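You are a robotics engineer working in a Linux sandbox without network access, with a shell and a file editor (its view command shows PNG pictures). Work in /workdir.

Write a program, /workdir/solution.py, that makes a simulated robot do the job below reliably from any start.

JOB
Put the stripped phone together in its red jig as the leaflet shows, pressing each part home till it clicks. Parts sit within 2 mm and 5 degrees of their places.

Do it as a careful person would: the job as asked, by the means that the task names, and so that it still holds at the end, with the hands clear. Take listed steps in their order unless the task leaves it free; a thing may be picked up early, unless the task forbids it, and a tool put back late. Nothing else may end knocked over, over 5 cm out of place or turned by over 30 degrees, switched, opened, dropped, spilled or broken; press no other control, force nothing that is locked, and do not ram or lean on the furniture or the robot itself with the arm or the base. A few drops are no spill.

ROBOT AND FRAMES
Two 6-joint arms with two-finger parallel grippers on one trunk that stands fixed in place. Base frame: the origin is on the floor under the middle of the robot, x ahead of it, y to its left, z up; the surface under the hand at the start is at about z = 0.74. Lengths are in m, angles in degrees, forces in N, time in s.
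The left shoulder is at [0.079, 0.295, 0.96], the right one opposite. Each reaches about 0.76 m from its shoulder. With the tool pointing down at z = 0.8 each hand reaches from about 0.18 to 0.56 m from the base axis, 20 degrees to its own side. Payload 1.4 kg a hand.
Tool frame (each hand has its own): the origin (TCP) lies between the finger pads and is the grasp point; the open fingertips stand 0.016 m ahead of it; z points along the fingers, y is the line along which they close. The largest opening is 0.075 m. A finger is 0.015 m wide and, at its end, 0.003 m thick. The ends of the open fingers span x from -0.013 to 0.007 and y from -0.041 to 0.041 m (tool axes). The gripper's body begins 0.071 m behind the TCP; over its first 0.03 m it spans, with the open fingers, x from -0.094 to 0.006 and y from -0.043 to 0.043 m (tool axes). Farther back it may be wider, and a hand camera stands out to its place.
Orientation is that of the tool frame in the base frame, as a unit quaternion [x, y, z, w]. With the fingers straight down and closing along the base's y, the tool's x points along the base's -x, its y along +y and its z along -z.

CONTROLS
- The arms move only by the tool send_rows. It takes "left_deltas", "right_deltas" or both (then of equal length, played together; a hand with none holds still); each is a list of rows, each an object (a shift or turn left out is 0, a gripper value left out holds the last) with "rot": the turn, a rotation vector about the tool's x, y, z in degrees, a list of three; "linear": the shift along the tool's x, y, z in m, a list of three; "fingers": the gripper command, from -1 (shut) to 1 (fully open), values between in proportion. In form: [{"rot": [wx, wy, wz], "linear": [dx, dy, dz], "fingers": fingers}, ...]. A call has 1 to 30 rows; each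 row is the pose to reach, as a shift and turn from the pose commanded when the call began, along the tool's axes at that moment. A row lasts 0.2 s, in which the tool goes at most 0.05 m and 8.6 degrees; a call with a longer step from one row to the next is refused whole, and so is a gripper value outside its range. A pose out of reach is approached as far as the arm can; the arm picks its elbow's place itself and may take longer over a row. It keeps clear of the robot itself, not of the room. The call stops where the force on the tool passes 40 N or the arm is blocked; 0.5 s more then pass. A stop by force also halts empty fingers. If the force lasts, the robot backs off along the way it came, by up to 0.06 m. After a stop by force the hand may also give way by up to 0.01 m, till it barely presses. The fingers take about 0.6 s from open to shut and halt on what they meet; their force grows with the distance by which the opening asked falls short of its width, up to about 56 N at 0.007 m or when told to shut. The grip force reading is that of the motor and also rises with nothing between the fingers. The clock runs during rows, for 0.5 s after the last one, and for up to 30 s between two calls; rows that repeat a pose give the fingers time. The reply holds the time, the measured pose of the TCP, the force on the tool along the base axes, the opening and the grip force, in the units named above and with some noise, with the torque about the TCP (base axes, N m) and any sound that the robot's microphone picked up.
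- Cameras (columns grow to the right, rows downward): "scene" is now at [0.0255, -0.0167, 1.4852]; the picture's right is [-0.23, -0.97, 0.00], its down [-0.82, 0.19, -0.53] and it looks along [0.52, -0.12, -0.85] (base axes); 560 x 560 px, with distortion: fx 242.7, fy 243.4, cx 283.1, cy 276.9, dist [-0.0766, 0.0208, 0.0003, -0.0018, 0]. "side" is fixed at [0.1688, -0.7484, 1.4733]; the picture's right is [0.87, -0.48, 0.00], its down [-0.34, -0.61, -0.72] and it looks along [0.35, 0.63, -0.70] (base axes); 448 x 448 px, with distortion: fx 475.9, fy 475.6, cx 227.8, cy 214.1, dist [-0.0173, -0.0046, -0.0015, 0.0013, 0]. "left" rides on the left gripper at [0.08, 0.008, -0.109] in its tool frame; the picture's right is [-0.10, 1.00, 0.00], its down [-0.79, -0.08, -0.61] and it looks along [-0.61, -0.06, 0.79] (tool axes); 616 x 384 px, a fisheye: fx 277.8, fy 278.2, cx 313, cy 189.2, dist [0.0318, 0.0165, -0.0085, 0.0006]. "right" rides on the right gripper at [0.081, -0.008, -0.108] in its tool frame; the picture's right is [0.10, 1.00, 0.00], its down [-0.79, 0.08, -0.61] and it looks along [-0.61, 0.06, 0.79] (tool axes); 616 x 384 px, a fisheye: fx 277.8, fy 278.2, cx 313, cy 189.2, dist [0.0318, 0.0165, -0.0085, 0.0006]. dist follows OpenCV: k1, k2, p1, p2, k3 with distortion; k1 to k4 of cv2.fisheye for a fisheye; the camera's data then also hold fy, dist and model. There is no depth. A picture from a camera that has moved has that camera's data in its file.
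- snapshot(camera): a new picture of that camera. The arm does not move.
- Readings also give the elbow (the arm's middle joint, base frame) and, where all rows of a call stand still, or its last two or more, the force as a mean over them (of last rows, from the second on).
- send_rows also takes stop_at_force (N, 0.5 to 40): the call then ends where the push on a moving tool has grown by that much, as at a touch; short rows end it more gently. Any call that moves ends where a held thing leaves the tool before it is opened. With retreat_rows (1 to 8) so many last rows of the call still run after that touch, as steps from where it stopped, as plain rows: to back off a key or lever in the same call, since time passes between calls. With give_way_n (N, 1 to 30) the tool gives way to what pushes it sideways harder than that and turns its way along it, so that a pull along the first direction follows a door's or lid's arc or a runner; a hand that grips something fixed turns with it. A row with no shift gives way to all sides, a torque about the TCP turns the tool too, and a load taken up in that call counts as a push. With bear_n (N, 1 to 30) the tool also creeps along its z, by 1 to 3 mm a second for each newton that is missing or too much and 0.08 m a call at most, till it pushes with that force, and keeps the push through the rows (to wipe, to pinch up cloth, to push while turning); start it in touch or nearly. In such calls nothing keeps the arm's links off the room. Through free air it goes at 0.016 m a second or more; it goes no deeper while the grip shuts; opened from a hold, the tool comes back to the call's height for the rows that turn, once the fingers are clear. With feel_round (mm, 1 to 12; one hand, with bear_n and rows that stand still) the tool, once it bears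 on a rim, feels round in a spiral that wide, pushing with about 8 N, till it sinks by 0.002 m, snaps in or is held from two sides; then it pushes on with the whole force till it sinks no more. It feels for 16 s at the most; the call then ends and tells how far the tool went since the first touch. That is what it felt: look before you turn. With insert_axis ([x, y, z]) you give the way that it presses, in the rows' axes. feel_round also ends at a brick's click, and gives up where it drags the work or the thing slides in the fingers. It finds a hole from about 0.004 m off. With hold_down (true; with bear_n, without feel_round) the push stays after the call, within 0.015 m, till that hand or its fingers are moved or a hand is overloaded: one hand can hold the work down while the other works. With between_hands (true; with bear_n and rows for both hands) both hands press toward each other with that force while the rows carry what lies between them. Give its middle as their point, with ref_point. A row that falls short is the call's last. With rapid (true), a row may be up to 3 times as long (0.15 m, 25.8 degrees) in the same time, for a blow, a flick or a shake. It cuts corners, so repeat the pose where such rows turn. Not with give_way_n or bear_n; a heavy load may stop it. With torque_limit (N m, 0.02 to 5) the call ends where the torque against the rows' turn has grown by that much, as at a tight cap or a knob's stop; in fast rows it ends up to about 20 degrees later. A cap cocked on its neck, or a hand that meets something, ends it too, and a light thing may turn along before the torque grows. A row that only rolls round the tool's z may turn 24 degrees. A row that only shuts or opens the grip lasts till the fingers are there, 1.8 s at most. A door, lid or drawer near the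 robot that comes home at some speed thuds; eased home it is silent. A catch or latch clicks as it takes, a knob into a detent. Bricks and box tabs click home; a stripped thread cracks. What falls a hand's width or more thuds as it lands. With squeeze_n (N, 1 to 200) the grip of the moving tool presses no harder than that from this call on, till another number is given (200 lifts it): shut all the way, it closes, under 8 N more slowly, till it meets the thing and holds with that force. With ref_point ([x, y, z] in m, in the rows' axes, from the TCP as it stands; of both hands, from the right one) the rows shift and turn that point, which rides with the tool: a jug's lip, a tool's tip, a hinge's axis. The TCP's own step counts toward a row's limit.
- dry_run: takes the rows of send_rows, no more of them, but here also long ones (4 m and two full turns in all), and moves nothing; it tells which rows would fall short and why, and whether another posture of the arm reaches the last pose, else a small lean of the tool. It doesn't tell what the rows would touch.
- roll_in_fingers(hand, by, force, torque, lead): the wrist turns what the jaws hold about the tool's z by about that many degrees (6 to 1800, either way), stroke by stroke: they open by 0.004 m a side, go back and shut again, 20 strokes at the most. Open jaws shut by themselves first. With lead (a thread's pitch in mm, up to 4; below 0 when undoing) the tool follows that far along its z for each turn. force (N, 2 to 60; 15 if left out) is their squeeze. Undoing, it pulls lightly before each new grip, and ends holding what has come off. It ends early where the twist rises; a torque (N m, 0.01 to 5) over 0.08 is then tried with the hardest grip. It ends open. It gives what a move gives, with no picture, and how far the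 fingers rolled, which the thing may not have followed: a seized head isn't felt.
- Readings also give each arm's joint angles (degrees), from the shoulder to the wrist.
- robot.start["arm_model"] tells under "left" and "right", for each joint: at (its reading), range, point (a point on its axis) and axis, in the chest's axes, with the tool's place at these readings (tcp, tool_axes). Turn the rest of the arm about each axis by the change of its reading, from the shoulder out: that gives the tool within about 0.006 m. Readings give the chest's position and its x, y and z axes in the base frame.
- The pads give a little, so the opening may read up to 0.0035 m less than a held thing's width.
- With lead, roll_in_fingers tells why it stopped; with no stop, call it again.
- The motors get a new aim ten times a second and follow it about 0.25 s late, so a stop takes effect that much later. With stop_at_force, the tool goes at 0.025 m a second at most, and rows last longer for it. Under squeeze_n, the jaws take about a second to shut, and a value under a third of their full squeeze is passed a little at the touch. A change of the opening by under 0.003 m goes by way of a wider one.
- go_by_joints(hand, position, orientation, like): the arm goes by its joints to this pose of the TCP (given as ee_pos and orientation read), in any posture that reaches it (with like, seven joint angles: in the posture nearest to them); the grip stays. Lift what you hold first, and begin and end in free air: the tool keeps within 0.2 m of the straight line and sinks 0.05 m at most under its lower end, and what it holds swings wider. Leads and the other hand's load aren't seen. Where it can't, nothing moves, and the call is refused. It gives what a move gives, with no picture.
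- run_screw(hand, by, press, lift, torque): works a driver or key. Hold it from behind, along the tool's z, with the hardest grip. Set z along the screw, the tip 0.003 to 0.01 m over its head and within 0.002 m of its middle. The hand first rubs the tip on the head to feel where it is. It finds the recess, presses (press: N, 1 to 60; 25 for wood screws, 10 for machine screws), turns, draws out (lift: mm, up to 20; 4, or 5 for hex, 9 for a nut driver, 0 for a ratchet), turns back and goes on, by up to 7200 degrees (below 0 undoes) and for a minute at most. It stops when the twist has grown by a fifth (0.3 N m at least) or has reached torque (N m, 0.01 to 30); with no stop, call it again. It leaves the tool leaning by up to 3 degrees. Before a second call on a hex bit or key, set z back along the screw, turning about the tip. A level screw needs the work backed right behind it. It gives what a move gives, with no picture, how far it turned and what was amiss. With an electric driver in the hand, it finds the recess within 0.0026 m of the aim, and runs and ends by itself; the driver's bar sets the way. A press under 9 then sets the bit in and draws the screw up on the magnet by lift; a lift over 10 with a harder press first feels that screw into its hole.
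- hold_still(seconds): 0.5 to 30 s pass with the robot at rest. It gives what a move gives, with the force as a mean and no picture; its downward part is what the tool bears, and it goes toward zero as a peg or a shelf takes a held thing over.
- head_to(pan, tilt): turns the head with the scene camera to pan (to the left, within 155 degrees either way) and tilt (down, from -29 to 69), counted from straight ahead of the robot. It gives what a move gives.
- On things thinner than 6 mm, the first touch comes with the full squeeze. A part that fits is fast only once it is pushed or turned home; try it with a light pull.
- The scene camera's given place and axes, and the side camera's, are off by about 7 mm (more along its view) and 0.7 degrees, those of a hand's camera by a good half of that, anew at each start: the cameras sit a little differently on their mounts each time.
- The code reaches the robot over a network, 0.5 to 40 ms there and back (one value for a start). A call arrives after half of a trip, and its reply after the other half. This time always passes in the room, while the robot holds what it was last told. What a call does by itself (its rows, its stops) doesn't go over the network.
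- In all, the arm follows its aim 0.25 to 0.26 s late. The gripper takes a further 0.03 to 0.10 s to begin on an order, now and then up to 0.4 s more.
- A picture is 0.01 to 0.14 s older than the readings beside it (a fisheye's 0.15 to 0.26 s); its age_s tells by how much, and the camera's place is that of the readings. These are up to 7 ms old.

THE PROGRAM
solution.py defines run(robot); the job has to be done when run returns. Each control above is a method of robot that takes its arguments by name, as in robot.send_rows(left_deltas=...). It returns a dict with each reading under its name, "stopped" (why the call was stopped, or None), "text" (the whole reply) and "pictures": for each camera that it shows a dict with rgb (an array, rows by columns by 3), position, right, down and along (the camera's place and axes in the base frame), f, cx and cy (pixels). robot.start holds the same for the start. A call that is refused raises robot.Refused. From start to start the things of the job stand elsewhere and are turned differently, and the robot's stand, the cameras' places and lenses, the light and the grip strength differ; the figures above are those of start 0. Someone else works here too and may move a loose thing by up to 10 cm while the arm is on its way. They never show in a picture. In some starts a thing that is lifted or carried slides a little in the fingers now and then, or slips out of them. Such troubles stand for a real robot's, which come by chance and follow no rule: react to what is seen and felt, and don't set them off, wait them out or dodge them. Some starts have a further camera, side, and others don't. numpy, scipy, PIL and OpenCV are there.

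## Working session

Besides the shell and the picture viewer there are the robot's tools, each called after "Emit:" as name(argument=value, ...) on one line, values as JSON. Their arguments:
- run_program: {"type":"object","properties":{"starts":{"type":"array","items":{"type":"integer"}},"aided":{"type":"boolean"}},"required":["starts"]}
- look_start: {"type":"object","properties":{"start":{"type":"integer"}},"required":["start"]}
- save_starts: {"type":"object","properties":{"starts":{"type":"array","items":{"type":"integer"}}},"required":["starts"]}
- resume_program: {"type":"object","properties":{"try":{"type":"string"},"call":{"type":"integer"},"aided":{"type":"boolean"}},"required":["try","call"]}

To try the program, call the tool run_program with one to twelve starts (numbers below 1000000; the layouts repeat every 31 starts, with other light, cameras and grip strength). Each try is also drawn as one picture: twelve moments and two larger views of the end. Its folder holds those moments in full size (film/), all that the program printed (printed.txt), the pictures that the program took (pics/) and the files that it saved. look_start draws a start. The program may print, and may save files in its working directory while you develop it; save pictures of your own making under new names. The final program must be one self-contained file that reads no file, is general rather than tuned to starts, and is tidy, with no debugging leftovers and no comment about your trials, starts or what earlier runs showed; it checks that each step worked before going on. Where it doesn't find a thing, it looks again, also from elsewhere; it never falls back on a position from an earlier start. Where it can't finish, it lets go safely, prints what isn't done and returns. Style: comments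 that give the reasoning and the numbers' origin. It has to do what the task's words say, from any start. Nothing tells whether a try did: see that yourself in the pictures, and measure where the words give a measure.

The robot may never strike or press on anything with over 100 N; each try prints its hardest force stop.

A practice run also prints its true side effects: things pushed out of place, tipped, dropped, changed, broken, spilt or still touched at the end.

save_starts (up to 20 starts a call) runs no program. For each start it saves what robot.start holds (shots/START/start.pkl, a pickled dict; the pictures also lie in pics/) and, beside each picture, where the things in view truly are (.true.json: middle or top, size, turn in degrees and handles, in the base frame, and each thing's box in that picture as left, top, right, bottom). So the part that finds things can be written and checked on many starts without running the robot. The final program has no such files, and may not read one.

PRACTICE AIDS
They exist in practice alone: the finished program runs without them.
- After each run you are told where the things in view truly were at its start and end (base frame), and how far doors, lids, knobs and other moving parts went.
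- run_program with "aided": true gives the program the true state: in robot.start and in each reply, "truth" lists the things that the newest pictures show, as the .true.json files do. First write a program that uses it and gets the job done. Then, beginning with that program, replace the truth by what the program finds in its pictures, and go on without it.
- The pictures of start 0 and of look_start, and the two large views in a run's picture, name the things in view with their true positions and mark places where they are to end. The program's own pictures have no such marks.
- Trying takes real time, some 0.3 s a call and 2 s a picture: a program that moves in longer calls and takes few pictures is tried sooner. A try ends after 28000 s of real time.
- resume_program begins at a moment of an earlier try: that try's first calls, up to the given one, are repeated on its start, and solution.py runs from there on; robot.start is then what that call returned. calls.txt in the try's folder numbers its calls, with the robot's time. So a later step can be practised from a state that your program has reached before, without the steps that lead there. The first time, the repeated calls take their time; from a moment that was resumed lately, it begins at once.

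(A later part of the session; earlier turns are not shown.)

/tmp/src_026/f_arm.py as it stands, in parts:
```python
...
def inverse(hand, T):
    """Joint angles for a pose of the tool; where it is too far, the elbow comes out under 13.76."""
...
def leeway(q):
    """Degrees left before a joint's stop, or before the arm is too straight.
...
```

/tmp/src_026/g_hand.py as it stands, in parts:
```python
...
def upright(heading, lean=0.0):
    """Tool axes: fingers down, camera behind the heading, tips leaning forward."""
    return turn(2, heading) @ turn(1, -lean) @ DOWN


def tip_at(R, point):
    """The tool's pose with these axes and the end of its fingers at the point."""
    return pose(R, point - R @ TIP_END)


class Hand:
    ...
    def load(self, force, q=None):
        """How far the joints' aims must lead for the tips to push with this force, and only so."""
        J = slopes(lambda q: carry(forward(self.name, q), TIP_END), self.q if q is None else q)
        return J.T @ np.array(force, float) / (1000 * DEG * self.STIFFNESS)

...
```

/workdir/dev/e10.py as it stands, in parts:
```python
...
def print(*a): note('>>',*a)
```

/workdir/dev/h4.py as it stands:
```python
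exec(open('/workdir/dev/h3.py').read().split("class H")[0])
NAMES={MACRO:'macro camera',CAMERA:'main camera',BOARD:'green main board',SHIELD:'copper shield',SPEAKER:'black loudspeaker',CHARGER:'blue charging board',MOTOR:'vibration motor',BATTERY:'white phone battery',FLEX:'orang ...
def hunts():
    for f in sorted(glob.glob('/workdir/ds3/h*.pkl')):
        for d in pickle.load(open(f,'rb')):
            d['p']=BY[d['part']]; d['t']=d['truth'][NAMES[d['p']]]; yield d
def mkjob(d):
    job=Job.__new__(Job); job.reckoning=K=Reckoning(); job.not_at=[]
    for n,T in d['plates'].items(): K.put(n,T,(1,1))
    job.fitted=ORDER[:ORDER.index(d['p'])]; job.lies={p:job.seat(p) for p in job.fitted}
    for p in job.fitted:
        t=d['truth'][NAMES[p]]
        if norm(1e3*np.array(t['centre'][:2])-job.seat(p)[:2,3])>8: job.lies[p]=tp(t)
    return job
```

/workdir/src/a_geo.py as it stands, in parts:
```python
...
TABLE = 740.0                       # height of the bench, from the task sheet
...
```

```bash
cd /workdir; cat src/c_fingers.py src/e_plate.py dev/wrap.py dev/e7.py dev/e10.py dev/mk.sh dev/sec.sh dev/ed.py
```

```text
# ---------------------------------------------------------------- the gripper in its camera

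# Sections of a finger in the tool's frame, measured from its outline in the hand camera:
# (z, x of the camera's side, x of the far side, thickness).
TIP = [(16.0, 6.2, -4.3, 2.7), (-4.0, 6.7, -24.0, 6.0)]
SHANK = [(-4.0, 6.7, -24.0, 6.0), (-40.0, 7.0, -61.0, 20.0), (-58.0, 7.0, -75.0, 23.0)]
TIP_END = np.array([1.0, 0.0, 16.0])


def fingers(sections, opening):
    return [np.array([(x, side * (opening / 2 + 0.28 + t), z)
                      for z, near, far, thick in sections for x in (near, far) for t in (0, thick)])
            for side in (-1, 1)]


def hide_gripper(view, tool, opening):
    for body, margin in ((TIP, 2), (SHANK, 3)):
        for finger in fingers(body, opening):
            view.hide(carry(tool, finger), margin)
    for width, z in ((opening + 50, -62), (110, -69)):
        view.hide(carry(tool, at_height(outline(101, width, x=-43), z, -90)), 3)


def find_fingertips(view, tool, opening):
    """The tool's frame in the camera's, from the dark open fingertips; None if they don't show."""
    light = np.log(view.rgb.sum(-1) + 30)
    tips = fingers(TIP, opening)
    corners = np.array([(6.2, side * (opening / 2 + 1.5), 16.0) for side in (-1, 1)])
    seen = []
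    for tip, corner in zip(tips, corners):
        # The mount's error moves a tip by up to 25 pixels.
        u, v = np.round(view.project(carry(tool, corner))).astype(int)
        shape = 1.0 * (outside_by(view.rays()[v - 8:v + 19, u - 16:u + 17], carry(tool, tip))[0] > 0)
        score = cv2.matchTemplate(light[v - 38:v + 49, u - 46:u + 47], shape.astype(np.float32),
                                  cv2.TM_CCOEFF_NORMED)
        _, best, _, (du, dv) = cv2.minMaxLoc(score)
        if best < 0.7:
            return None
        seen += [u + du - 30, v + dv - 30]

    def where(x):
        return view.project(carry(tool, corners + x)).ravel()
    shift = np.linalg.lstsq(slopes(where, np.zeros(3)), seen - where(np.zeros(3)), rcond=None)[0]
    tool = tool @ pose(p=shift)
    whole = view.free.copy()
    for finger in fingers([(z + 3, near, far, thick + 12) for z, near, far, thick in SHANK], opening - 12):
        view.hide(carry(tool, finger), 1)
    tool, spread = fit_faces(view, tips, [None, None], tool, [5, 5, 5, 0.3, 0.1, 0.3])
    view.free = whole
    return tool if spread[:3].max() < 0.5 else None


# ---------------------------------------------------------------- plates as landmarks

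def find_edges(view, plate, T, reach):
    """Where the plate's rim crosses short lines across it: model points, pixels, their normals."""
    eye = inv(T)[:3, 3]
    points, outward = [], []
    for axis in (0, 1):
        for side in (-1, 1):
            run = np.arange(5, plate.size[1 - axis] - 4, 3.0) - plate.size[1 - axis] / 2
            P = np.zeros((len(run), 3))
            P[:, axis], P[:, 1 - axis] = side * plate.size[axis] / 2, run
            # On the sides that face the camera the colour ends at the plate's foot.
            P[:, 2] = plate.foot if side * eye[axis] > plate.size[axis] / 2 else plate.top
            points.append(P)
            outward.append(np.tile(side * np.eye(3)[axis], (len(run), 1)))
    P, out = np.vstack(points), np.vstack(outward)
    uv = view.project(carry(T, P))
    along = view.project(carry(T, P + np.cross(out, (0, 0, 0.1)))) - uv
    along /= norm(along, axis=1, keepdims=True) + 1e-9
    n = along[:, ::-1] * (1, -1)
    n *= np.sign(np.sum(n * (view.project(carry(T, P + 0.1 * out)) - uv), 1))[:, None]
    s = np.arange(-reach - 3, reach + 7.1, 0.5)
    line = uv[:, None] + s[:, None] * n[:, None]
    taken = [view.sample(line + k * along[:, None]) for k in (-1, 0, 1)]
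    colour, free = np.mean([t[0] for t in taken], 0), np.all([t[1] for t in taken], 0)
    # From 3 pixels inside to 7 outside, past the plate's side, the tint must fall to plain grey.
    light = colour.mean(-1) + 10
    tint = colour @ plate.tint / light
    inner, here, outer = np.s_[:, :-20], np.s_[:, 6:-14], np.s_[:, 20:]
    likely = (free[inner] & free[here] & free[outer]
              & (abs((tint[inner] - tint[outer]) / plate.fall - 1) < 0.55)
              & (abs(np.log(light[inner] / light[outer] / plate.lighter)) < 0.7))
    if likely.any():
        # From the bench to the cream leaflet it falls as much, but doesn't begin as high.
        likely &= abs(tint[inner] - np.median(tint[inner][likely])) < 0.5 * plate.fall
    steep = -gaussian_filter1d(colour @ plate.edge, 1.8, axis=1, order=1)[here]
    peak = np.pad((steep[:, 1:-1] >= steep[:, :-2]) & (steep[:, 1:-1] >= steep[:, 2:]), ((0, 0), (1, 1)))
    worth = steep * peak * likely / (plate.fall * light[inner])
    k, i = np.clip(worth.argmax(1), 1, steep.shape[1] - 2), np.arange(len(P))
    a, b, c = steep[i, k - 1], steep[i, k], steep[i, k + 1]
    place = s[k + 6] + 0.25 * (a - c) / np.minimum(a - 2 * b + c, -1e-9)
    good = worth[i, k] > 0.04
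    return P[good], (uv + place[:, None] * n)[good], n[good], np.sum(free[:, 2 * reach] & free[:, 2 * reach + 20])


def fit_plate(view, plate, T0, prior, start=None):
    """Refines the plate's pose T0 in the camera's frame; prior is the covariance of a step from it.

    Gives the pose and its covariance, or None if the rim isn't where it should be.
    """
    weight = np.linalg.inv(prior)
    x = np.zeros(6) if start is None else unstep(inv(T0) @ start)
    for reach in (16, 10, 6, 3, 2):
        P, uv, n, in_sight = find_edges(view, plate, T0 @ step(x), reach)
        if len(P) < 20:
            return None

        def miss(x):
            return np.sum((view.project(carry(T0 @ step(x), P)) - uv) * n, 1)
        J = slopes(miss, x)
        for scale in (0.5, 0.3, 0.2, 0.15, 0.15):
            r = miss(x)
            # Neighbouring points share their errors, so each counts as uncertain by 0.6 pixels.
            w = 1 / (1 + (r / (scale * reach)) ** 2) / max(0.6, 0.3 * reach) ** 2
            H = J.T @ (w[:, None] * J) + weight
            x = x - np.linalg.solve(H, J.T @ (w * r) + weight @ x)
    close = np.sum(abs(miss(x)) < 0.8)
    if close < max(20, 0.5 * in_sight):
        return None
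    return T0 @ step(x), np.linalg.inv(H), close


def bench_grey(view, plate, T):
    """The colour of the bench round a plate, or None if too little of it shows."""
    ring = np.vstack([along_edges(at_height(outline(*(plate.size + gap)), 0), 40) for gap in (30, 60)])
    colour, free = view.sample(view.project(carry(T, ring))[None])
    return np.median(colour[free], 0) if free.sum() > 40 else None


import pickle, time, builtins
NOTES=open('notes.txt','w')
def note(*a): builtins.print('  ',*a,file=NOTES,flush=True)
def print(*a): note('>>',*a); builtins.print(*a)
LOG=[]
class Proxy:
    def __init__(s,r):
        s._r=r; s.start=r.start; s.Refused=r.Refused; s.tag='start'; s.last=r.start; s.truth={}; s.n=0; s.t0=time.time(); s.real={}
        LOG.append(('start',dict(r.start),None)); s._truth(r.start)
    def _truth(s,r):
        for t in r.get('truth') or []: s.truth[t['name']]=t
    def __getattr__(s,name):
        f=getattr(s._r,name)
        def g(**kw):
            t=time.time(); r=f(**kw); s.n+=1; s._truth(r)
            a=s.real.setdefault(name,[0,0.]); a[0]+=1; a[1]+=time.time()-t
            ex=[l for l in r['text'].split('\n') if not l.startswith(('left_','right_','chest','head','clock','left joints allow','right joints allow'))]
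            if name!='snapshot':
                s.last=r
                if ex: note('[%d %s]'%(s.n,name),ex)
            LOG.append((s.tag,{**s.last,**r},(name,kw)))
            return r
        return g
final_run=run
def run(robot):
    p=Proxy(robot); np.set_printoptions(precision=2,suppress=True,linewidth=200)
    try: main(p)
    finally:
        note('real time',round(time.time()-p.t0),{k:(v[0],round(v[1])) for k,v in p.real.items()},'clock',p.last['clock'])
        pickle.dump(LOG,open('log.pkl','wb'))
def true_pose(robot,name,z=None):
    t=robot.truth[name]; return flat(t['centre'][0]*1e3,t['centre'][1]*1e3,t['foot_top_z'][0]*1e3 if z is None else z,t['yaw'])
NAMES={MACRO:'macro camera',CAMERA:'main camera',BOARD:'green main board',SHIELD:'copper shield',SPEAKER:'black loudspeaker',CHARGER:'blue charging board',MOTOR:'vibration motor',BATTERY:'white phone battery',FLEX:'orange flex strip',COVER:'black board cover',FRAME:'silver inner frame',PANEL:'grey back panel',BEZEL:'twin lens bezel'}
def tr(robot,part,job):
    t=robot.truth.get(NAMES[part]); c=robot.truth.get('bare chassis')
    if not t: return ''
    P=true_pose(robot,NAMES[part]); z=np.array(t['foot_top_z'])*1e3-740
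    if c and norm((P-true_pose(robot,'bare chassis'))[:2,3])<100:
        return 'TRUTH %s tilt %s z %s'%(offset(P,true_pose(robot,'bare chassis',740)@part.seat),t['tilt'],z)
    return 'TRUTH abs %s yaw %s tilt %s z %s'%(P[:2,3],t['yaw'],t['tilt'],z)
def main(robot): final_run(robot)
def main(robot):
    rng=np.random.default_rng(int(abs(robot.start['left_ee_pos'][0]*1e5+robot.start['right_ee_pos'][1]*1e7)))
    job=Job(robot); done=set(); real=robot.send_rows
    def send_rows(**kw):
        for hand in job.hands:
            rows=kw.get(hand.name+'_deltas')
            if rows and hand.held and len(rows)>17 and 'fingers' not in rows[0] and hand.held[0].part not in done and hand.tip()[2]<TABLE+14 and gap(JIG,job.place(JIG),hand.tip())>0:
                part=hand.held[0].part
                if rng.random()<(0.7 if part in LARGE_PARTS else 0.35):
                    done.add(part); k=int(rng.integers(3,len(rows)-8)); rows=[dict(r) for r in rows[:k+3]]
                    for r in rows[k:]: r['fingers']=float(min(1,(hand.held[0].width+10)/37.5-1))
                    r=dict(real(**{hand.name+'_deltas':rows})); r['stopped']='FAKE drop'; LOG[-1][1]['stopped']='FAKE drop'
                    note('DROP',part.name,hand.name,k,r[hand.name+'_ee_pos']); return r
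        return real(**kw)
    robot.send_rows=send_rows
    if not job.attempt(3,job.survey): return
    for part in ORDER:
        job.heard=len(job.sounds)
        note('=====',[part.name],robot.n,robot.last['clock'],job.clicks())
        ok=job.attempt(9,job.fit,part)
        note('RESULT',part.name,part in done,ok,tr(robot,part,job))
        if not ok:
            builtins.print('FAILED',part.name); job.sounds.append('snap'); job.fitted.append(part); job.laid_with.pop(part,None); job.dropped=None
    job.attempt(3,job.leave)
_print=print
def print(*a): note('>>',*a)
cd /workdir; cat src/*.py dev/wrap.py dev/$1.py > solution.py; python3 -c "compile(open('solution.py').read(),'s','exec')"
# sec.sh run part [from] [to]
awk -v p="$2" '/=====/{on=index($0,p)} on' runs/$1/notes.txt | grep -v "held search" | sed -e 's/  */ /g' -e 's/\([0-9]\.[0-9][0-9]\)[0-9]*/\1/g' -e 's/the commanded pose.*//' | sed -n "${3:-1},${4:-50}p" | cut -c1-150
class F:
    def __init__(s,name): s.f='/workdir/src/'+name; s.s=open(s.f).read()
    def sub(s,a,b):
        assert s.s.count(a)==1,(s.s.count(a),a); s.s=s.s.replace(a,b); s.save()
    def between(s,a,b,new):
        assert s.s.count(a)==1,(s.s.count(a),a); i=s.s.index(a); j=s.s.index(b,i) if b else len(s.s); s.s=s.s[:i]+new+s.s[j:]; s.save()
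    def save(s): open(s.f,'w').write(s.s)
```

```bash
cd /workdir; cat dev/u9.py; cat dev/u8.py; cat dev/L.py; ls -la ds3; df -h . | tail -1; ls runs | tail -30 | tr '\n' ' '
```

```text
exec(open('/workdir/dev/h4.py').read())
def nm(sh): return 'E' if sh.on_edge else 'B' if sh.upset else 'U'
half=int(sys.argv[1]); out=[]
for n,C in enumerate(pickle.load(open('/workdir/ds3/first.pk','rb'))):
    if n%2!=half: continue
    way=np.linspace(C['b'][:2],C['a'][:2],30)
    for k,d in enumerate(C['views'][:4]):
        p=d['p']=BY[d['part']]; t=d['truth'][NAMES[p]]; c=1e3*np.array(t['centre'])
        if p in (BATTERY,FRAME,PANEL,COVER): continue
        if t['tilt']<40 and k>0: continue
        job=mkjob(d); v=mkview(d); cam=d['camera']; t0=time.time()
        R=[(nm(sh),sc,norm(P[:2,3]-c[:2]),norm(way-P[:2,3],axis=1).min(),iou,pre) for sh,P,sc,iou,pre in job.strays(cam,v,p,way)]
        out.append((d['run'],d['i'],p.name,t['tilt'],k,R))
        best=lambda R,s:max([(r[1],r[4],r[5]) for r in R if r[0]==s],default=(0,0,0))
        T=[r for r in R if r[2]<max(7,p.radius/2)]; Fa=sorted([r for r in R if r[2]>p.radius+3],key=lambda r:-r[1])
        print('%-6s %-7s %3d v%d i%d'%(d['run'][2:3]+'_'+d['run'][9:],p.name[-7:].replace(' ','_'),t['tilt'],k,d['i']),' '.join(s+'%2.0f/%2.0f/%2.0f'%tuple(100*np.array(best(T,s))) for s in 'UBE'),'false',Fa and '%s%.2f/%.2f d%.0f'%(Fa[0][0],Fa[0][1],Fa[0][4],Fa[0][3]),'%.0fs'%(time.time()-t0),flush=True)
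pickle.dump(out,open(f'/tmp/u9_{half}.pk','wb'))
# first hunt after each drop: views, start and stop of the carry
exec(open('/workdir/dev/h4.py').read())
out=[]
for f in sorted(glob.glob('/workdir/ds3/h*.pkl')):
    D=pickle.load(open(f,'rb'))
    if not D: continue
    L=load(D[0]['run'])
    stops=[i for i,(t,r,c) in enumerate(L) if c and c[0]=='send_rows' and ('FAKE' in (r['stopped'] or '') or 'left the tool' in (r['stopped'] or ''))]
    for i in stops:
        t,r,c=L[i]; h='left' if 'left_deltas' in c[1] else 'right'
        a,b=carry(reading(L[i-1][1],h),TIP_END),carry(reading(r,h),TIP_END)
        k=next((k for k,d in enumerate(D) if i<d['i']<i+14),None)
        if k is None: continue
        V=[D[k]]
        for d in D[k+1:k+7]:
            if d['first']: break
            V.append(d)
        p=BY[V[0]['part']]; t=V[0]['truth'][NAMES[p]]; c=1e3*np.array(t['centre'])
        u=(b-a)[:2]; s=np.clip((c-a)[:2]@u/(u@u+1e-9),0,1)
        print(D[0]['run'],i,p.name,'tilt',t['tilt'],'len %.0f'%norm(u),'from stop %.0f'%norm((c-b)[:2]),'from way %.0f'%norm((c-a)[:2]-s*u),len(V),flush=True)
        out.append(dict(a=a,b=b,views=V))
    del L
pickle.dump(out,open('/workdir/ds3/first.pk','wb'))
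import glob,pickle,sys,time
from PIL import Image
exec(''.join(open(f).read() for f in sorted(glob.glob('/workdir/src/*.py'))))
np.set_printoptions(precision=2,suppress=True,linewidth=200)
def pics(L,h=None,tag=None):
    out=[]
    for i,(t,r,*c) in enumerate(L):
        if 'taken' in r and (tag is None or t==tag):
            for k,p in r['pictures'].items():
                if h in (None,k): out.append((i,k,p,r))
    return out
def load(run): return pickle.load(open(f'/workdir/runs/{run}/log.pkl','rb'))
def draw(view,faces,T,box,sc=4,gamma=0.7,im=None,col=(0,255,0)):
    x0,y0,x1,y1=box
    if im is None:
        im=(255*(view.rgb[y0:y1,x0:x1].clip(0,255)/255.)**gamma).astype(np.uint8)
        im=cv2.resize(im,None,fx=sc,fy=sc,interpolation=cv2.INTER_CUBIC)
    for f in faces:
        uv=(view.project(along_edges(silhouette(carry(T,f)),8))-(x0,y0)+.5)*sc-.5
        cv2.polylines(im,[np.round(uv*16).astype(np.int32)],True,col,1,cv2.LINE_AA,4)
    return im
def sheet(ims,cols,out='/tmp/a.png'):
    h=max(i.shape[0] for i in ims);w=max(i.shape[1] for i in ims)
    W=np.zeros((h*((len(ims)+cols-1)//cols),w*cols,3),np.uint8)
    for k,i in enumerate(ims): W[k//cols*h:k//cols*h+i.shape[0],k%cols*w:k%cols*w+i.shape[1]]=i
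    Image.fromarray(W).save(out)

def reading(r,h): return pose(Rotation.from_quat(r[h+'_orientation']).as_matrix(),1e3*np.array(r[h+'_ee_pos']))
def aims(L,h):
    """per log entry: list of commanded joint rows of that call (or None if unknown)"""
    A=None; out=[]
    for t,r,c in L:
        rows=[]
        if c and c[0]=='go_by_joints' and c[1]['hand']==h: A=pose(Rotation.from_quat(c[1]['orientation']).as_matrix(),1e3*np.array(c[1]['position'])); rows=[A]
        elif c and c[0]=='send_rows' and h+'_deltas' in c[1] and A is not None:
            rows=[A@step(np.r_[1e3*np.array(x['linear']),x['rot']]) for x in c[1][h+'_deltas']]; A=rows[-1]
            if 'bear_n' in c[1] or r['stopped']: A=None
        out.append((None if A is None else inverse(h,A),[inverse(h,a) for a in rows]))
    return out
def jac(h,q):
    T=forward(h,q)
    def f(x):
        U=forward(h,x); return np.r_[(U[:3,3]-T[:3,3])/1e3,Rotation.from_matrix(U[:3,:3]@T[:3,:3].T).as_rotvec()]
    return slopes(f,q)/DEG
total 1216380
drwxr-xr-x  2 agent agent      4096 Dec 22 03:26 .
drwxr-xr-x 12 agent agent      4096 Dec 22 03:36 ..
-rw-r--r--  1 agent agent  20618012 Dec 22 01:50 022_start14.pkl
-rw-r--r--  1 agent agent  46212278 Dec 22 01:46 022_start17.pkl
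-rw-r--r--  1 agent agent  46211181 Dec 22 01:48 022_start2.pkl
-rw-r--r--  1 agent agent  46922675 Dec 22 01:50 022_start5.pkl
-rw-r--r--  1 agent agent  45500676 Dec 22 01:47 023_start1.pkl
-rw-r--r--  1 agent agent   5688101 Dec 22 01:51 023_start14.pkl
-rw-r--r--  1 agent agent  16351982 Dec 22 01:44 023_start16.pkl
-rw-r--r--  1 agent agent  46922746 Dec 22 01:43 023_start17.pkl
-rw-r--r--  1 agent agent  45500531 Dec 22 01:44 023_start20.pkl
-rw-r--r--  1 agent agent   8531964 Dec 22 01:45 023_start25.pkl
-rw-r--r--  1 agent agent  49055275 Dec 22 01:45 023_start26.pkl
-rw-r--r--  1 agent agent  51188440 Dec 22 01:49 023_start3.pkl
-rw-r--r--  1 agent agent  48344703 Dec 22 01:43 023_start6.pkl
-rw-r--r--  1 agent agent 134891282 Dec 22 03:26 first.pk
-rw-r--r--  1 agent agent  41376932 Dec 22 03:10 h022_start3.pkl
-rw-r--r--  1 agent agent  15697063 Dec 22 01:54 h025_start0.pkl
-rw-r--r--  1 agent agent  38525371 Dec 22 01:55 h025_start12.pkl
-rw-r--r--  1 agent agent  63497115 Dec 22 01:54 h025_start14.pkl
-rw-r--r--  1 agent agent  20688620 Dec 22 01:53 h025_start19.pkl
-rw-r--r--  1 agent agent  70628389 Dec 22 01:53 h025_start2.pkl
-rw-r--r--  1 agent agent  30676498 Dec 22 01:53 h025_start24.pkl
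-rw-r--r--  1 agent agent  35667898 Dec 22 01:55 h025_start25.pkl
-rw-r--r--  1 agent agent  57074409 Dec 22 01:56 h025_start28.pkl
-rw-r--r--  1 agent agent  75623573 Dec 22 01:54 h025_start4.pkl
-rw-r--r--  1 agent agent  36381623 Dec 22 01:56 h025_start9.pkl
-rw-r--r--  1 agent agent  74911024 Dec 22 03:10 h026_start37.pkl
-rw-r--r--  1 agent agent   2140800 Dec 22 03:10 h026_start45.pkl
-rw-r--r--  1 agent agent  70681073 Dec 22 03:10 upset.pk
/dev/vda        252G   11G   71G  13% /
023_start14 023_start16 023_start17 023_start20 023_start25 023_start26 023_start3 023_start4 023_start6 024_start14 025_start0 025_start12 025_start14 025_start19 025_start2 025_start24 025_start25 025_start28 025_start4 025_start9 026_start33 026_start37 026_start38 026_start40 026_start43 026_start45 026_start46 026_start56 026_start58 026_start61 
```

```bash
cd /workdir; cat dev/h4.py; python3 - <<'E'
import pickle, numpy as np
R=pickle.load(open('/tmp/u9_0.pk','rb'))+pickle.load(open('/tmp/u9_1.pk','rb'))
for run,i,name,tilt,k,C in sorted(R,key=lambda r:(r[3]>40,r[2])):
    T=[c for c in C if c[2]<8]
    f=lambda s:max([(c[1],c[4],c[5]) for c in T if c[0]==s],default=(0,0,0))
    Fa=sorted([c for c in C if c[2]>14],key=lambda c:-c[1]*min(1,c[4]/0.2))
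    print(run[2:3]+run[9:],name[-7:],int(tilt),k,' '.join(s+'%2.0f/%2.0f/%2.0f'%tuple(100*np.array(f(s))) for s in 'UBE'),Fa and 'F %s %.2f/%.2f/%.2f'%(Fa[0][0],Fa[0][1],Fa[0][4],Fa[0][5]))
E
```

```text
exec(open('/workdir/dev/h3.py').read().split("class H")[0])
NAMES={MACRO:'macro camera',CAMERA:'main camera',BOARD:'green main board',SHIELD:'copper shield',SPEAKER:'black loudspeaker',CHARGER:'blue charging board',MOTOR:'vibration motor',BATTERY:'white phone battery',FLEX:'orange flex strip',COVER:'black board cover',FRAME:'silver inner frame',PANEL:'grey back panel',BEZEL:'twin lens bezel'}
def hunts():
    for f in sorted(glob.glob('/workdir/ds3/h*.pkl')):
        for d in pickle.load(open(f,'rb')):
            d['p']=BY[d['part']]; d['t']=d['truth'][NAMES[d['p']]]; yield d
def mkjob(d):
    job=Job.__new__(Job); job.reckoning=K=Reckoning(); job.not_at=[]
    for n,T in d['plates'].items(): K.put(n,T,(1,1))
    job.fitted=ORDER[:ORDER.index(d['p'])]; job.lies={p:job.seat(p) for p in job.fitted}
    for p in job.fitted:
        t=d['truth'][NAMES[p]]
        if norm(1e3*np.array(t['centre'][:2])-job.seat(p)[:2,3])>8: job.lies[p]=tp(t)
    return job
519 g board 0 0 U68/78/91 B30/77/92 E 0/ 0/ 0 []
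52 g board 0 0 U57/88/94 B32/87/93 E 0/ 0/ 0 []
528 g board 0 0 U62/85/92 B32/83/91 E 0/ 0/ 0 []
525 g board 0 0 U59/77/90 B34/76/90 E 0/ 0/ 0 []
59 g board 0 0 U67/84/93 B32/82/93 E 0/ 0/ 0 []
52  shield 0 0 U68/90/93 B73/91/94 E52/43/43 F E 0.09/0.28/0.35
59  shield 0 0 U71/19/76 B69/20/79 E17/12/24 []
50  shield 0 0 U62/48/50 B62/48/50 E 0/ 0/ 0 F E 0.25/0.03/0.04
519  shield 0 0 U78/91/96 B75/87/94 E45/59/60 []
52  shield 0 0 U67/88/91 B70/85/89 E32/50/51 []
525  shield 0 0 U46/ 5/44 B 0/ 0/ 0 E 0/ 0/ 0 []
528  shield 8 0 U48/ 1/10 B46/ 2/26 E31/32/37 F E 0.34/0.00/0.00
54  shield 0 0 U52/69/91 B59/63/85 E 0/ 0/ 0 F E 0.08/0.50/0.80
59 x strip 5 0 U72/64/71 B38/59/66 E 0/ 0/ 0 F B 0.29/0.04/0.68
512 x strip 10 0 U64/51/75 B56/45/69 E 0/ 0/ 0 F U 0.28/0.00/0.00
52 x strip 0 0 U63/94/95 B34/82/88 E 0/ 0/ 0 F B 0.02/0.02/0.90
524 x strip 0 0 U64/41/89 B49/28/77 E 0/ 0/ 0 F U 0.31/0.00/0.00
514 s bezel 0 0 U72/13/100 B26/13/100 E26/ 0/ 1 []
519 s bezel 0 0 U81/10/100 B35/10/100 E 0/ 0/ 0 []
54 s bezel 0 0 U34/ 8/100 B65/ 7/100 E48/ 1/18 []
59 s bezel 25 0 U35/14/100 B31/16/50 E 0/ 0/ 0 F E 0.36/0.00/0.00
59 s bezel 5 0 U68/41/100 B72/40/100 E38/12/20 []
524 speaker 0 0 U81/59/96 B43/55/91 E 0/ 0/ 0 F B 0.24/0.07/1.00
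525 speaker 0 0 U35/25/76 B41/25/77 E 8/11/100 F B 0.01/0.11/0.33
50  camera 0 0 U48/82/83 B19/80/83 E22/30/37 []
525  camera 0 0 U43/85/85 B21/84/85 E20/36/42 []
50  camera 0 0 U49/76/77 B25/77/78 E24/51/51 []
512  camera 0 0 U28/75/82 B31/73/80 E26/34/40 []
514  camera 0 0 U47/76/80 B34/78/81 E29/39/43 []
519  camera 0 0 U59/88/92 B25/75/85 E19/57/66 []
52  camera 0 0 U 0/ 0/ 0 B 0/ 0/ 0 E 0/ 0/ 0 []
528  camera 0 0 U13/72/79 B26/82/86 E17/54/57 F U 0.04/0.00/0.00
50 n board 0 0 U50/79/92 B33/78/92 E 0/ 0/ 0 F E 0.56/0.03/0.55
54 n board 0 0 U59/71/94 B36/64/90 E 0/ 0/ 0 F B 0.29/0.02/1.00
524 n board 0 0 U60/82/97 B41/77/95 E 0/ 0/ 0 F E 0.36/0.08/0.10
59 n board 0 0 U53/84/98 B35/78/94 E 0/ 0/ 0 F E 0.51/0.11/0.12
512  camera 0 0 U64/36/100 B52/36/100 E31/ 6/13 []
519  camera 0 0 U65/80/83 B38/85/85 E32/62/63 []
50  camera 0 0 U54/70/100 B22/70/100 E26/51/67 []
54  camera 0 0 U39/19/100 B46/18/100 E33/29/95 []
50 n motor 0 0 U66/82/98 B17/65/86 E23/71/74 []
525 n motor 0 0 U72/70/83 B27/65/81 E54/88/95 []
528 n motor 0 0 U75/89/98 B23/89/98 E28/11/14 []
514 g board 180 0 U16/60/100 B55/58/100 E 0/ 0/ 0 []
514 g board 180 1 U 0/ 0/ 0 B 0/ 0/ 0 E 0/ 0/ 0 []
514 g board 180 2 U18/61/100 B63/60/100 E 0/ 0/ 0 []
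514 g board 180 3 U 0/ 0/ 0 B 0/ 0/ 0 E 0/ 0/ 0 []
54 g board 163 0 U 0/ 0/ 0 B38/12/80 E 0/ 0/ 0 F U 0.13/0.12/0.86
54 g board 163 1 U 0/ 0/ 0 B 0/ 0/ 0 E 0/ 0/ 0 []
54 g board 163 2 U 0/ 0/ 0 B30/ 5/37 E 0/ 0/ 0 F U 0.13/0.13/0.89
54 g board 163 3 U 0/ 0/ 0 B 0/ 0/ 0 E 0/ 0/ 0 F U 0.09/0.01/0.06
637 g board 90 0 U 0/ 0/ 0 B 0/ 0/ 0 E 0/ 0/ 0 []
637 g board 90 1 U 0/ 0/ 0 B29/21/96 E41/19/33 []
637 g board 90 2 U18/56/83 B20/60/87 E38/73/81 F E 0.25/0.03/0.05
637 g board 90 3 U 0/ 0/ 0 B 0/ 0/ 0 E 0/ 0/ 0 F U 0.18/0.00/0.00
645  shield 180 0 U70/92/93 B75/92/93 E 0/ 0/ 0 []
528 x strip 59 0 U44/34/89 B28/28/78 E 0/ 0/ 0 F U 0.33/0.00/0.00
528 x strip 59 1 U47/34/87 B34/31/81 E 0/ 0/ 0 F U 0.46/0.00/0.00
528 x strip 59 2 U47/33/82 B38/31/75 E 0/ 0/ 0 F U 0.35/0.00/0.00
528 x strip 59 3 U38/29/67 B34/32/71 E 0/ 0/ 0 []
50 x strip 180 0 U 0/ 0/ 0 B 0/ 0/ 0 E 0/ 0/ 0 F U 0.32/0.00/0.00
50 x strip 180 1 U 0/ 0/ 0 B 0/ 0/ 0 E 0/ 0/ 0 F B 0.10/0.19/0.49
50 x strip 180 2 U37/ 0/ 0 B 0/ 0/ 0 E 0/ 0/ 0 F U 0.32/0.00/0.00
50 x strip 180 3 U 0/ 0/ 0 B 0/ 0/ 0 E 0/ 0/ 0 F U 0.36/0.00/0.00
23 s bezel 90 0 U52/78/99 B56/76/98 E63/81/99 F E 0.47/0.21/0.57
525 s bezel 45 0 U78/44/56 B64/43/56 E54/47/64 []
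52 speaker 170 0 U26/84/92 B58/82/91 E16/76/92 F E 0.28/0.07/0.80
52 speaker 170 1 U28/84/92 B61/80/90 E21/79/89 F U 0.16/0.00/0.00
52 speaker 170 2 U25/74/85 B55/80/92 E 0/ 0/ 0 []
52 speaker 170 3 U28/81/88 B56/87/94 E 0/ 0/ 0 F B 0.34/0.05/1.00
52 speaker 180 0 U29/84/91 B68/75/85 E52/73/81 []
52 speaker 180 1 U29/82/90 B68/82/90 E61/ 0/ 0 F E 0.49/0.06/0.95
52 speaker 180 2 U28/84/89 B67/78/86 E43/80/89 []
52 speaker 180 3 U31/81/84 B68/80/83 E 0/ 0/ 0 []
528  camera 170 0 U21/71/72 B63/73/73 E75/65/65 []
528  camera 170 1 U21/75/79 B68/81/84 E62/68/69 []
528  camera 170 2 U20/74/78 B53/74/79 E46/79/81 []
528  camera 170 3 U 0/ 0/ 0 B 0/ 0/ 0 E 0/ 0/ 0 []
59 n motor 90 0 U 3/28/100 B32/29/100 E36/40/100 []
59 n motor 90 1 U 3/29/98 B35/30/100 E38/35/100 []
59 n motor 90 2 U 3/17/100 B27/18/100 E30/34/100 []
59 n motor 90 3 U 0/ 0/ 0 B 0/ 0/ 0 E 0/ 0/ 0 []
512 n motor 180 0 U 9/58/100 B57/58/100 E57/70/95 []
512 n motor 180 1 U 8/56/100 B50/55/100 E50/67/100 []
512 n motor 180 2 U 7/56/100 B48/56/100 E45/69/97 F U 0.05/0.00/0.00
512 n motor 180 3 U 8/58/100 B47/58/100 E51/66/97 F U 0.06/0.00/0.00
524 n motor 90 0 U 5/30/94 B35/33/100 E33/38/70 []
524 n motor 90 1 U 9/45/99 B31/46/100 E42/61/100 []
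524 n motor 90 2 U 5/24/86 B29/29/100 E34/36/86 []
524 n motor 90 3 U 4/40/96 B35/26/100 E34/30/63 []
54 n motor 90 0 U 2/36/92 B27/29/86 E39/56/91 []
54 n motor 90 1 U 2/19/100 B 0/ 0/ 0 E 0/ 0/ 0 []
54 n motor 90 2 U 1/37/91 B23/ 6/21 E47/33/53 []
54 n motor 90 3 U 1/30/95 B 0/ 0/ 0 E41/41/89 []
```

```bash
cd /workdir; export OMP_NUM_THREADS=1 OPENBLAS_NUM_THREADS=1; cat > dev/u12.py <<'E'
exec(open('/workdir/dev/L.py').read())
for lean,z in ((-40,0),(-36,0),(58,32),(65,40),(72,50),(-40,15)):
    print('lean',lean)
    for x,y in ((310,-75),(340,-75),(370,-75),(340,-150),(370,0),(340,-200),(370,-200)):
        row=[leeway(inverse('right',tip_at(upright(h,lean),np.array([x,y,TABLE+z])))) for h in range(-180,180,15)]
        print('%4d %4d'%(x,y),' '.join('%3d'%v if v>-99 else '  .' for v in row))
print(' '*9,' '.join('%3d'%(h%360) for h in range(-180,180,15)))
E
python3 dev/u12.py; grep -h overview runs/026_start*/notes.txt | sed 's/  */ /g' | cut -c1-60 | sort | awk '{print $2,$3,$4,$5,$6,$7,$8}' | tr '\n' ';'
```

```text
lean -40
 310  -75   .   .   .   .   .   .  -1  12  27  36  21   8  -2   .   .   .   .   .   1  13   .   .   .   .
 340  -75   .   .   .   .   .   .   5  20  36  29  13   0   .   .   .   .   .   .  -2  11  26   .   .   .
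 370  -75   .   .   .   .   .   .   6  27  40  22   4   .   .   .   .   .   .   .   .   8  25  41   .   .
 340 -150   .   .   .   .   .   .   7  21  36  25  13   3   .   .   .   .  -2   5  16  28  32   .   .   .
 370    0   .   .   .   .   .   .   .  12  32  23  -1   .   .   .   .   .   .   .   .   .   2  26   .   .
 340 -200   .   .   .   .   .  -2  11  25  33  21  12   4   0  -3  -2   0   7  15  26  33  20   .   .   .
 370 -200   .   .   .   .   .   4  19  33  28  15   4   .   .   .   .   .   0  11  23  37  24  10   .   .
lean -36
 310  -75   .   .   .   .   .   .  -1  11  25  39  25  13   3   .   .   .   .  -1   7  18   .   .   .   .
 340  -75   .   .   .   .   .   .   4  19  34  32  18   5   .   .   .   .   .   .   3  16  30   .   .   .
 370  -75   .   .   .   .   .   .   6  25  42  26  10   .   .   .   .   .   .   .  -2  13  29  39  21   .
 340 -150   .   .   .   .   .   .   6  20  33  29  18   9   2  -2  -3  -1   3  11  20  32  30   .   .   .
 370    0   .   .   .   .   .   .   .  11  30  26   5   .   .   .   .   .   .   .   .   .   8  29  28   .
 340 -200   .   .   .   .   .  -2   9  22  35  26  16   9   5   2   3   6  12  20  30  30  18   .   .   .
 370 -200   .   .   .   .   .   4  17  31  32  20  10   1  -3   .   .   0   6  16  27  36  22   9  -3   .
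lean 58
 310  -75   .   .   .   .   .   .   .   .   .   .   .   .   .   .   .   .   .   .   .   9   4   .   .   .
 340  -75   .   .   .   .   .   .   .   .   .  -1   .   .   .   .   .   .   .   .   2  18   2   .   .   .
 370  -75   .   .   .   .   .   .   .   .   .   4  23   .   .   .   .   .   .  -2  10  25   0   .   .   .
 340 -150   .   .   .   .   .   .   .   .   .  10   .   .   .   .   .   .   .   .   4   4   .   .   .   .
 370    0   .   .   .   .   .   .   .   .   .   .  20   .   .   .  -2  -3  -1   4  14  27  17   .   .   .
 340 -200   .   .   .   .   .   .   .   .  -2   4   .   .   .   .   .   .   .   .  10   .   .   .   .   .
 370 -200   .   .   .   .   .   .   .   .   3   7   .   .   .   .   .   .   .   1  13   .   .   .   .   .
lean 65
 310  -75   .   .   .   .   .   .   .   .   .   .   .   .   .   .   .   .   .   .   .  10   .   .   .   .
 340  -75   .   .   .   .   .   .   .   .   .   .   .   .   .   .   .   .   .   .   0  19   .   .   .   .
 370  -75   .   .   .   .   .   .   .   .   .   .   .   .   .   .   .   .   .   .   8  19   .   .   .   .
 340 -150   .   .   .   .   .   .   .   .   .   .   .   .   .   .   .   .   .   .   6   .   .   .   .   .
 370    0   .   .   .   .   .   .   .   .   .   .   .   .   .   .   .   .   .   0  10  20  10   .   .   .
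 340 -200   .   .   .   .   .   .   .   .   .   .   .   .   .   .   .   .   .   .   2   .   .   .   .   .
 370 -200   .   .   .   .   .   .   .   .   .   8   .   .   .   .   .   .   .   1   4   .   .   .   .   .
lean 72
 310  -75   .   .   .   .   .   .   .   .   .   .   .   .   .   .   .   .   .   .   .  12   .   .   .   .
 340  -75   .   .   .   .   .   .   .   .   .   .   .   .   .   .   .   .   .   .  -2  12   .   .   .   .
 370  -75   .   .   .   .   .   .   .   .   .   .   .   .   .   .   .   .   .   .   5  12   .   .   .   .
 340 -150   .   .   .   .   .   .   .   .   .   .   .   .   .   .   .   .   .   .   8   .   .   .   .   .
 370    0   .   .   .   .   .   .   .   .   .   .   .   .   .   .   .   .   .  -2   7  13   1   .   .   .
 340 -200   .   .   .   .   .   .   .   .   .   .   .   .   .   .   .   .   .   .   .   .   .   .   .   .
 370 -200   .   .   .   .   .   .   .   .   .  11   .   .   .   .   .   .   .   1   .   .   .   .   .   .
lean -40
 310  -75   .   .   .   .   .   .  -2  11  26  34  19   7  -3   .   .   .   .   .   0  11   .   .   .   .
 340  -75   .   .   .   .   .   .   5  20  36  27  12  -1   .   .   .   .   .   .   .   9  24   .   .   .
 370  -75   .   .   .   .   .   .   6  27  38  20   3   .   .   .   .   .   .   .   .   7  24  41   .   .
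 340 -150   .   .   .   .   .   .   6  21  35  23  11   2   .   .   .   .  -3   4  14  26  32   .   .   .
 370    0   .   .   .   .   .   .   .  12  32  21  -2   .   .   .   .   .   .   .   .   .   1  24   .   .
 340 -200   .   .   .   .   .  -2  11  24  31  20  10   2  -2   .   .   0   5  13  24  32  19   .   .   .
 370 -200   .   .   .   .   .   4  18  33  26  13   2   .   .   .   .   .   0   9  21  35  24   9   .   .
          180 195 210 225 240 255 270 285 300 315 330 345   0  15  30  45  60  75  90 105 120 135 150 165
jig [ 479. -132.] -87.56756756756758 0.78095164343 ;jig [ 479. -147.] -90.00000000000003 0.80219782589 ;jig [ 482. -177.] -90.00000000000004 0.79647373168 ;jig [ 482. -246.] -89.99999999999999 0.78838423131 ;jig [ 488. -201.] -89.99999999999997 0.77591068318 ;jig [ 518. -144.] -89.99999999999999 0.78083014949 ;jig [ 542. -192.] -90.00000000000001 0.80184070255 ;jig [ 578. -144.] -87.56756756756758 0.78738835316 ;jig [ 581. -141.] -92.43243243243245 0.76794861925 ;jig [470. -78.] -90.0 0.8119194854393994  ;large rest [ 437.91 -427.32] -64.2857142857143 0.5;large rest [ 458.61 -406.63] -85.71428571428571 0.;large rest [ 495.86 -497.69] -113.57142857142857 0;large rest [ 500. -323.84] -98.57142857142858 0.53;large rest [ 504.14 -406.63] -107.14285714285718 0;large rest [ 516.56 -485.27] -111.42857142857142 0;large rest [ 533.11 -414.91] -122.14285714285714 0;large rest [ 545.53 -476.99] -64.28571428571429 0.;large rest [ 578.64 -402.49] -117.85714285714283 0;large rest [ 669.71 -406.63] -98.57142857142858 0.;small rest [503.29 -21.54] -79.28571428571428 0.52 ;small rest [513.18 73.98] -75.00000000000003 0.521 ;small rest [516.47 54.21] -124.28571428571423 0.52 ;small rest [519.76 129.97] -94.28571428571428 0.53 ;small rest [519.76 80.56] -59.99999999999998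 0.540 ;small rest [519.76 93.74] -117.85714285714286 0.50 ;small rest [526.35 162.91] -77.14285714285712 0.56 ;small rest [539.53 77.27] -102.85714285714289 0.52 ;small rest [562.58 80.56] -57.85714285714287 0.531 ;small rest [588.93 116.8 ] -109.28571428571432 0.5;
```

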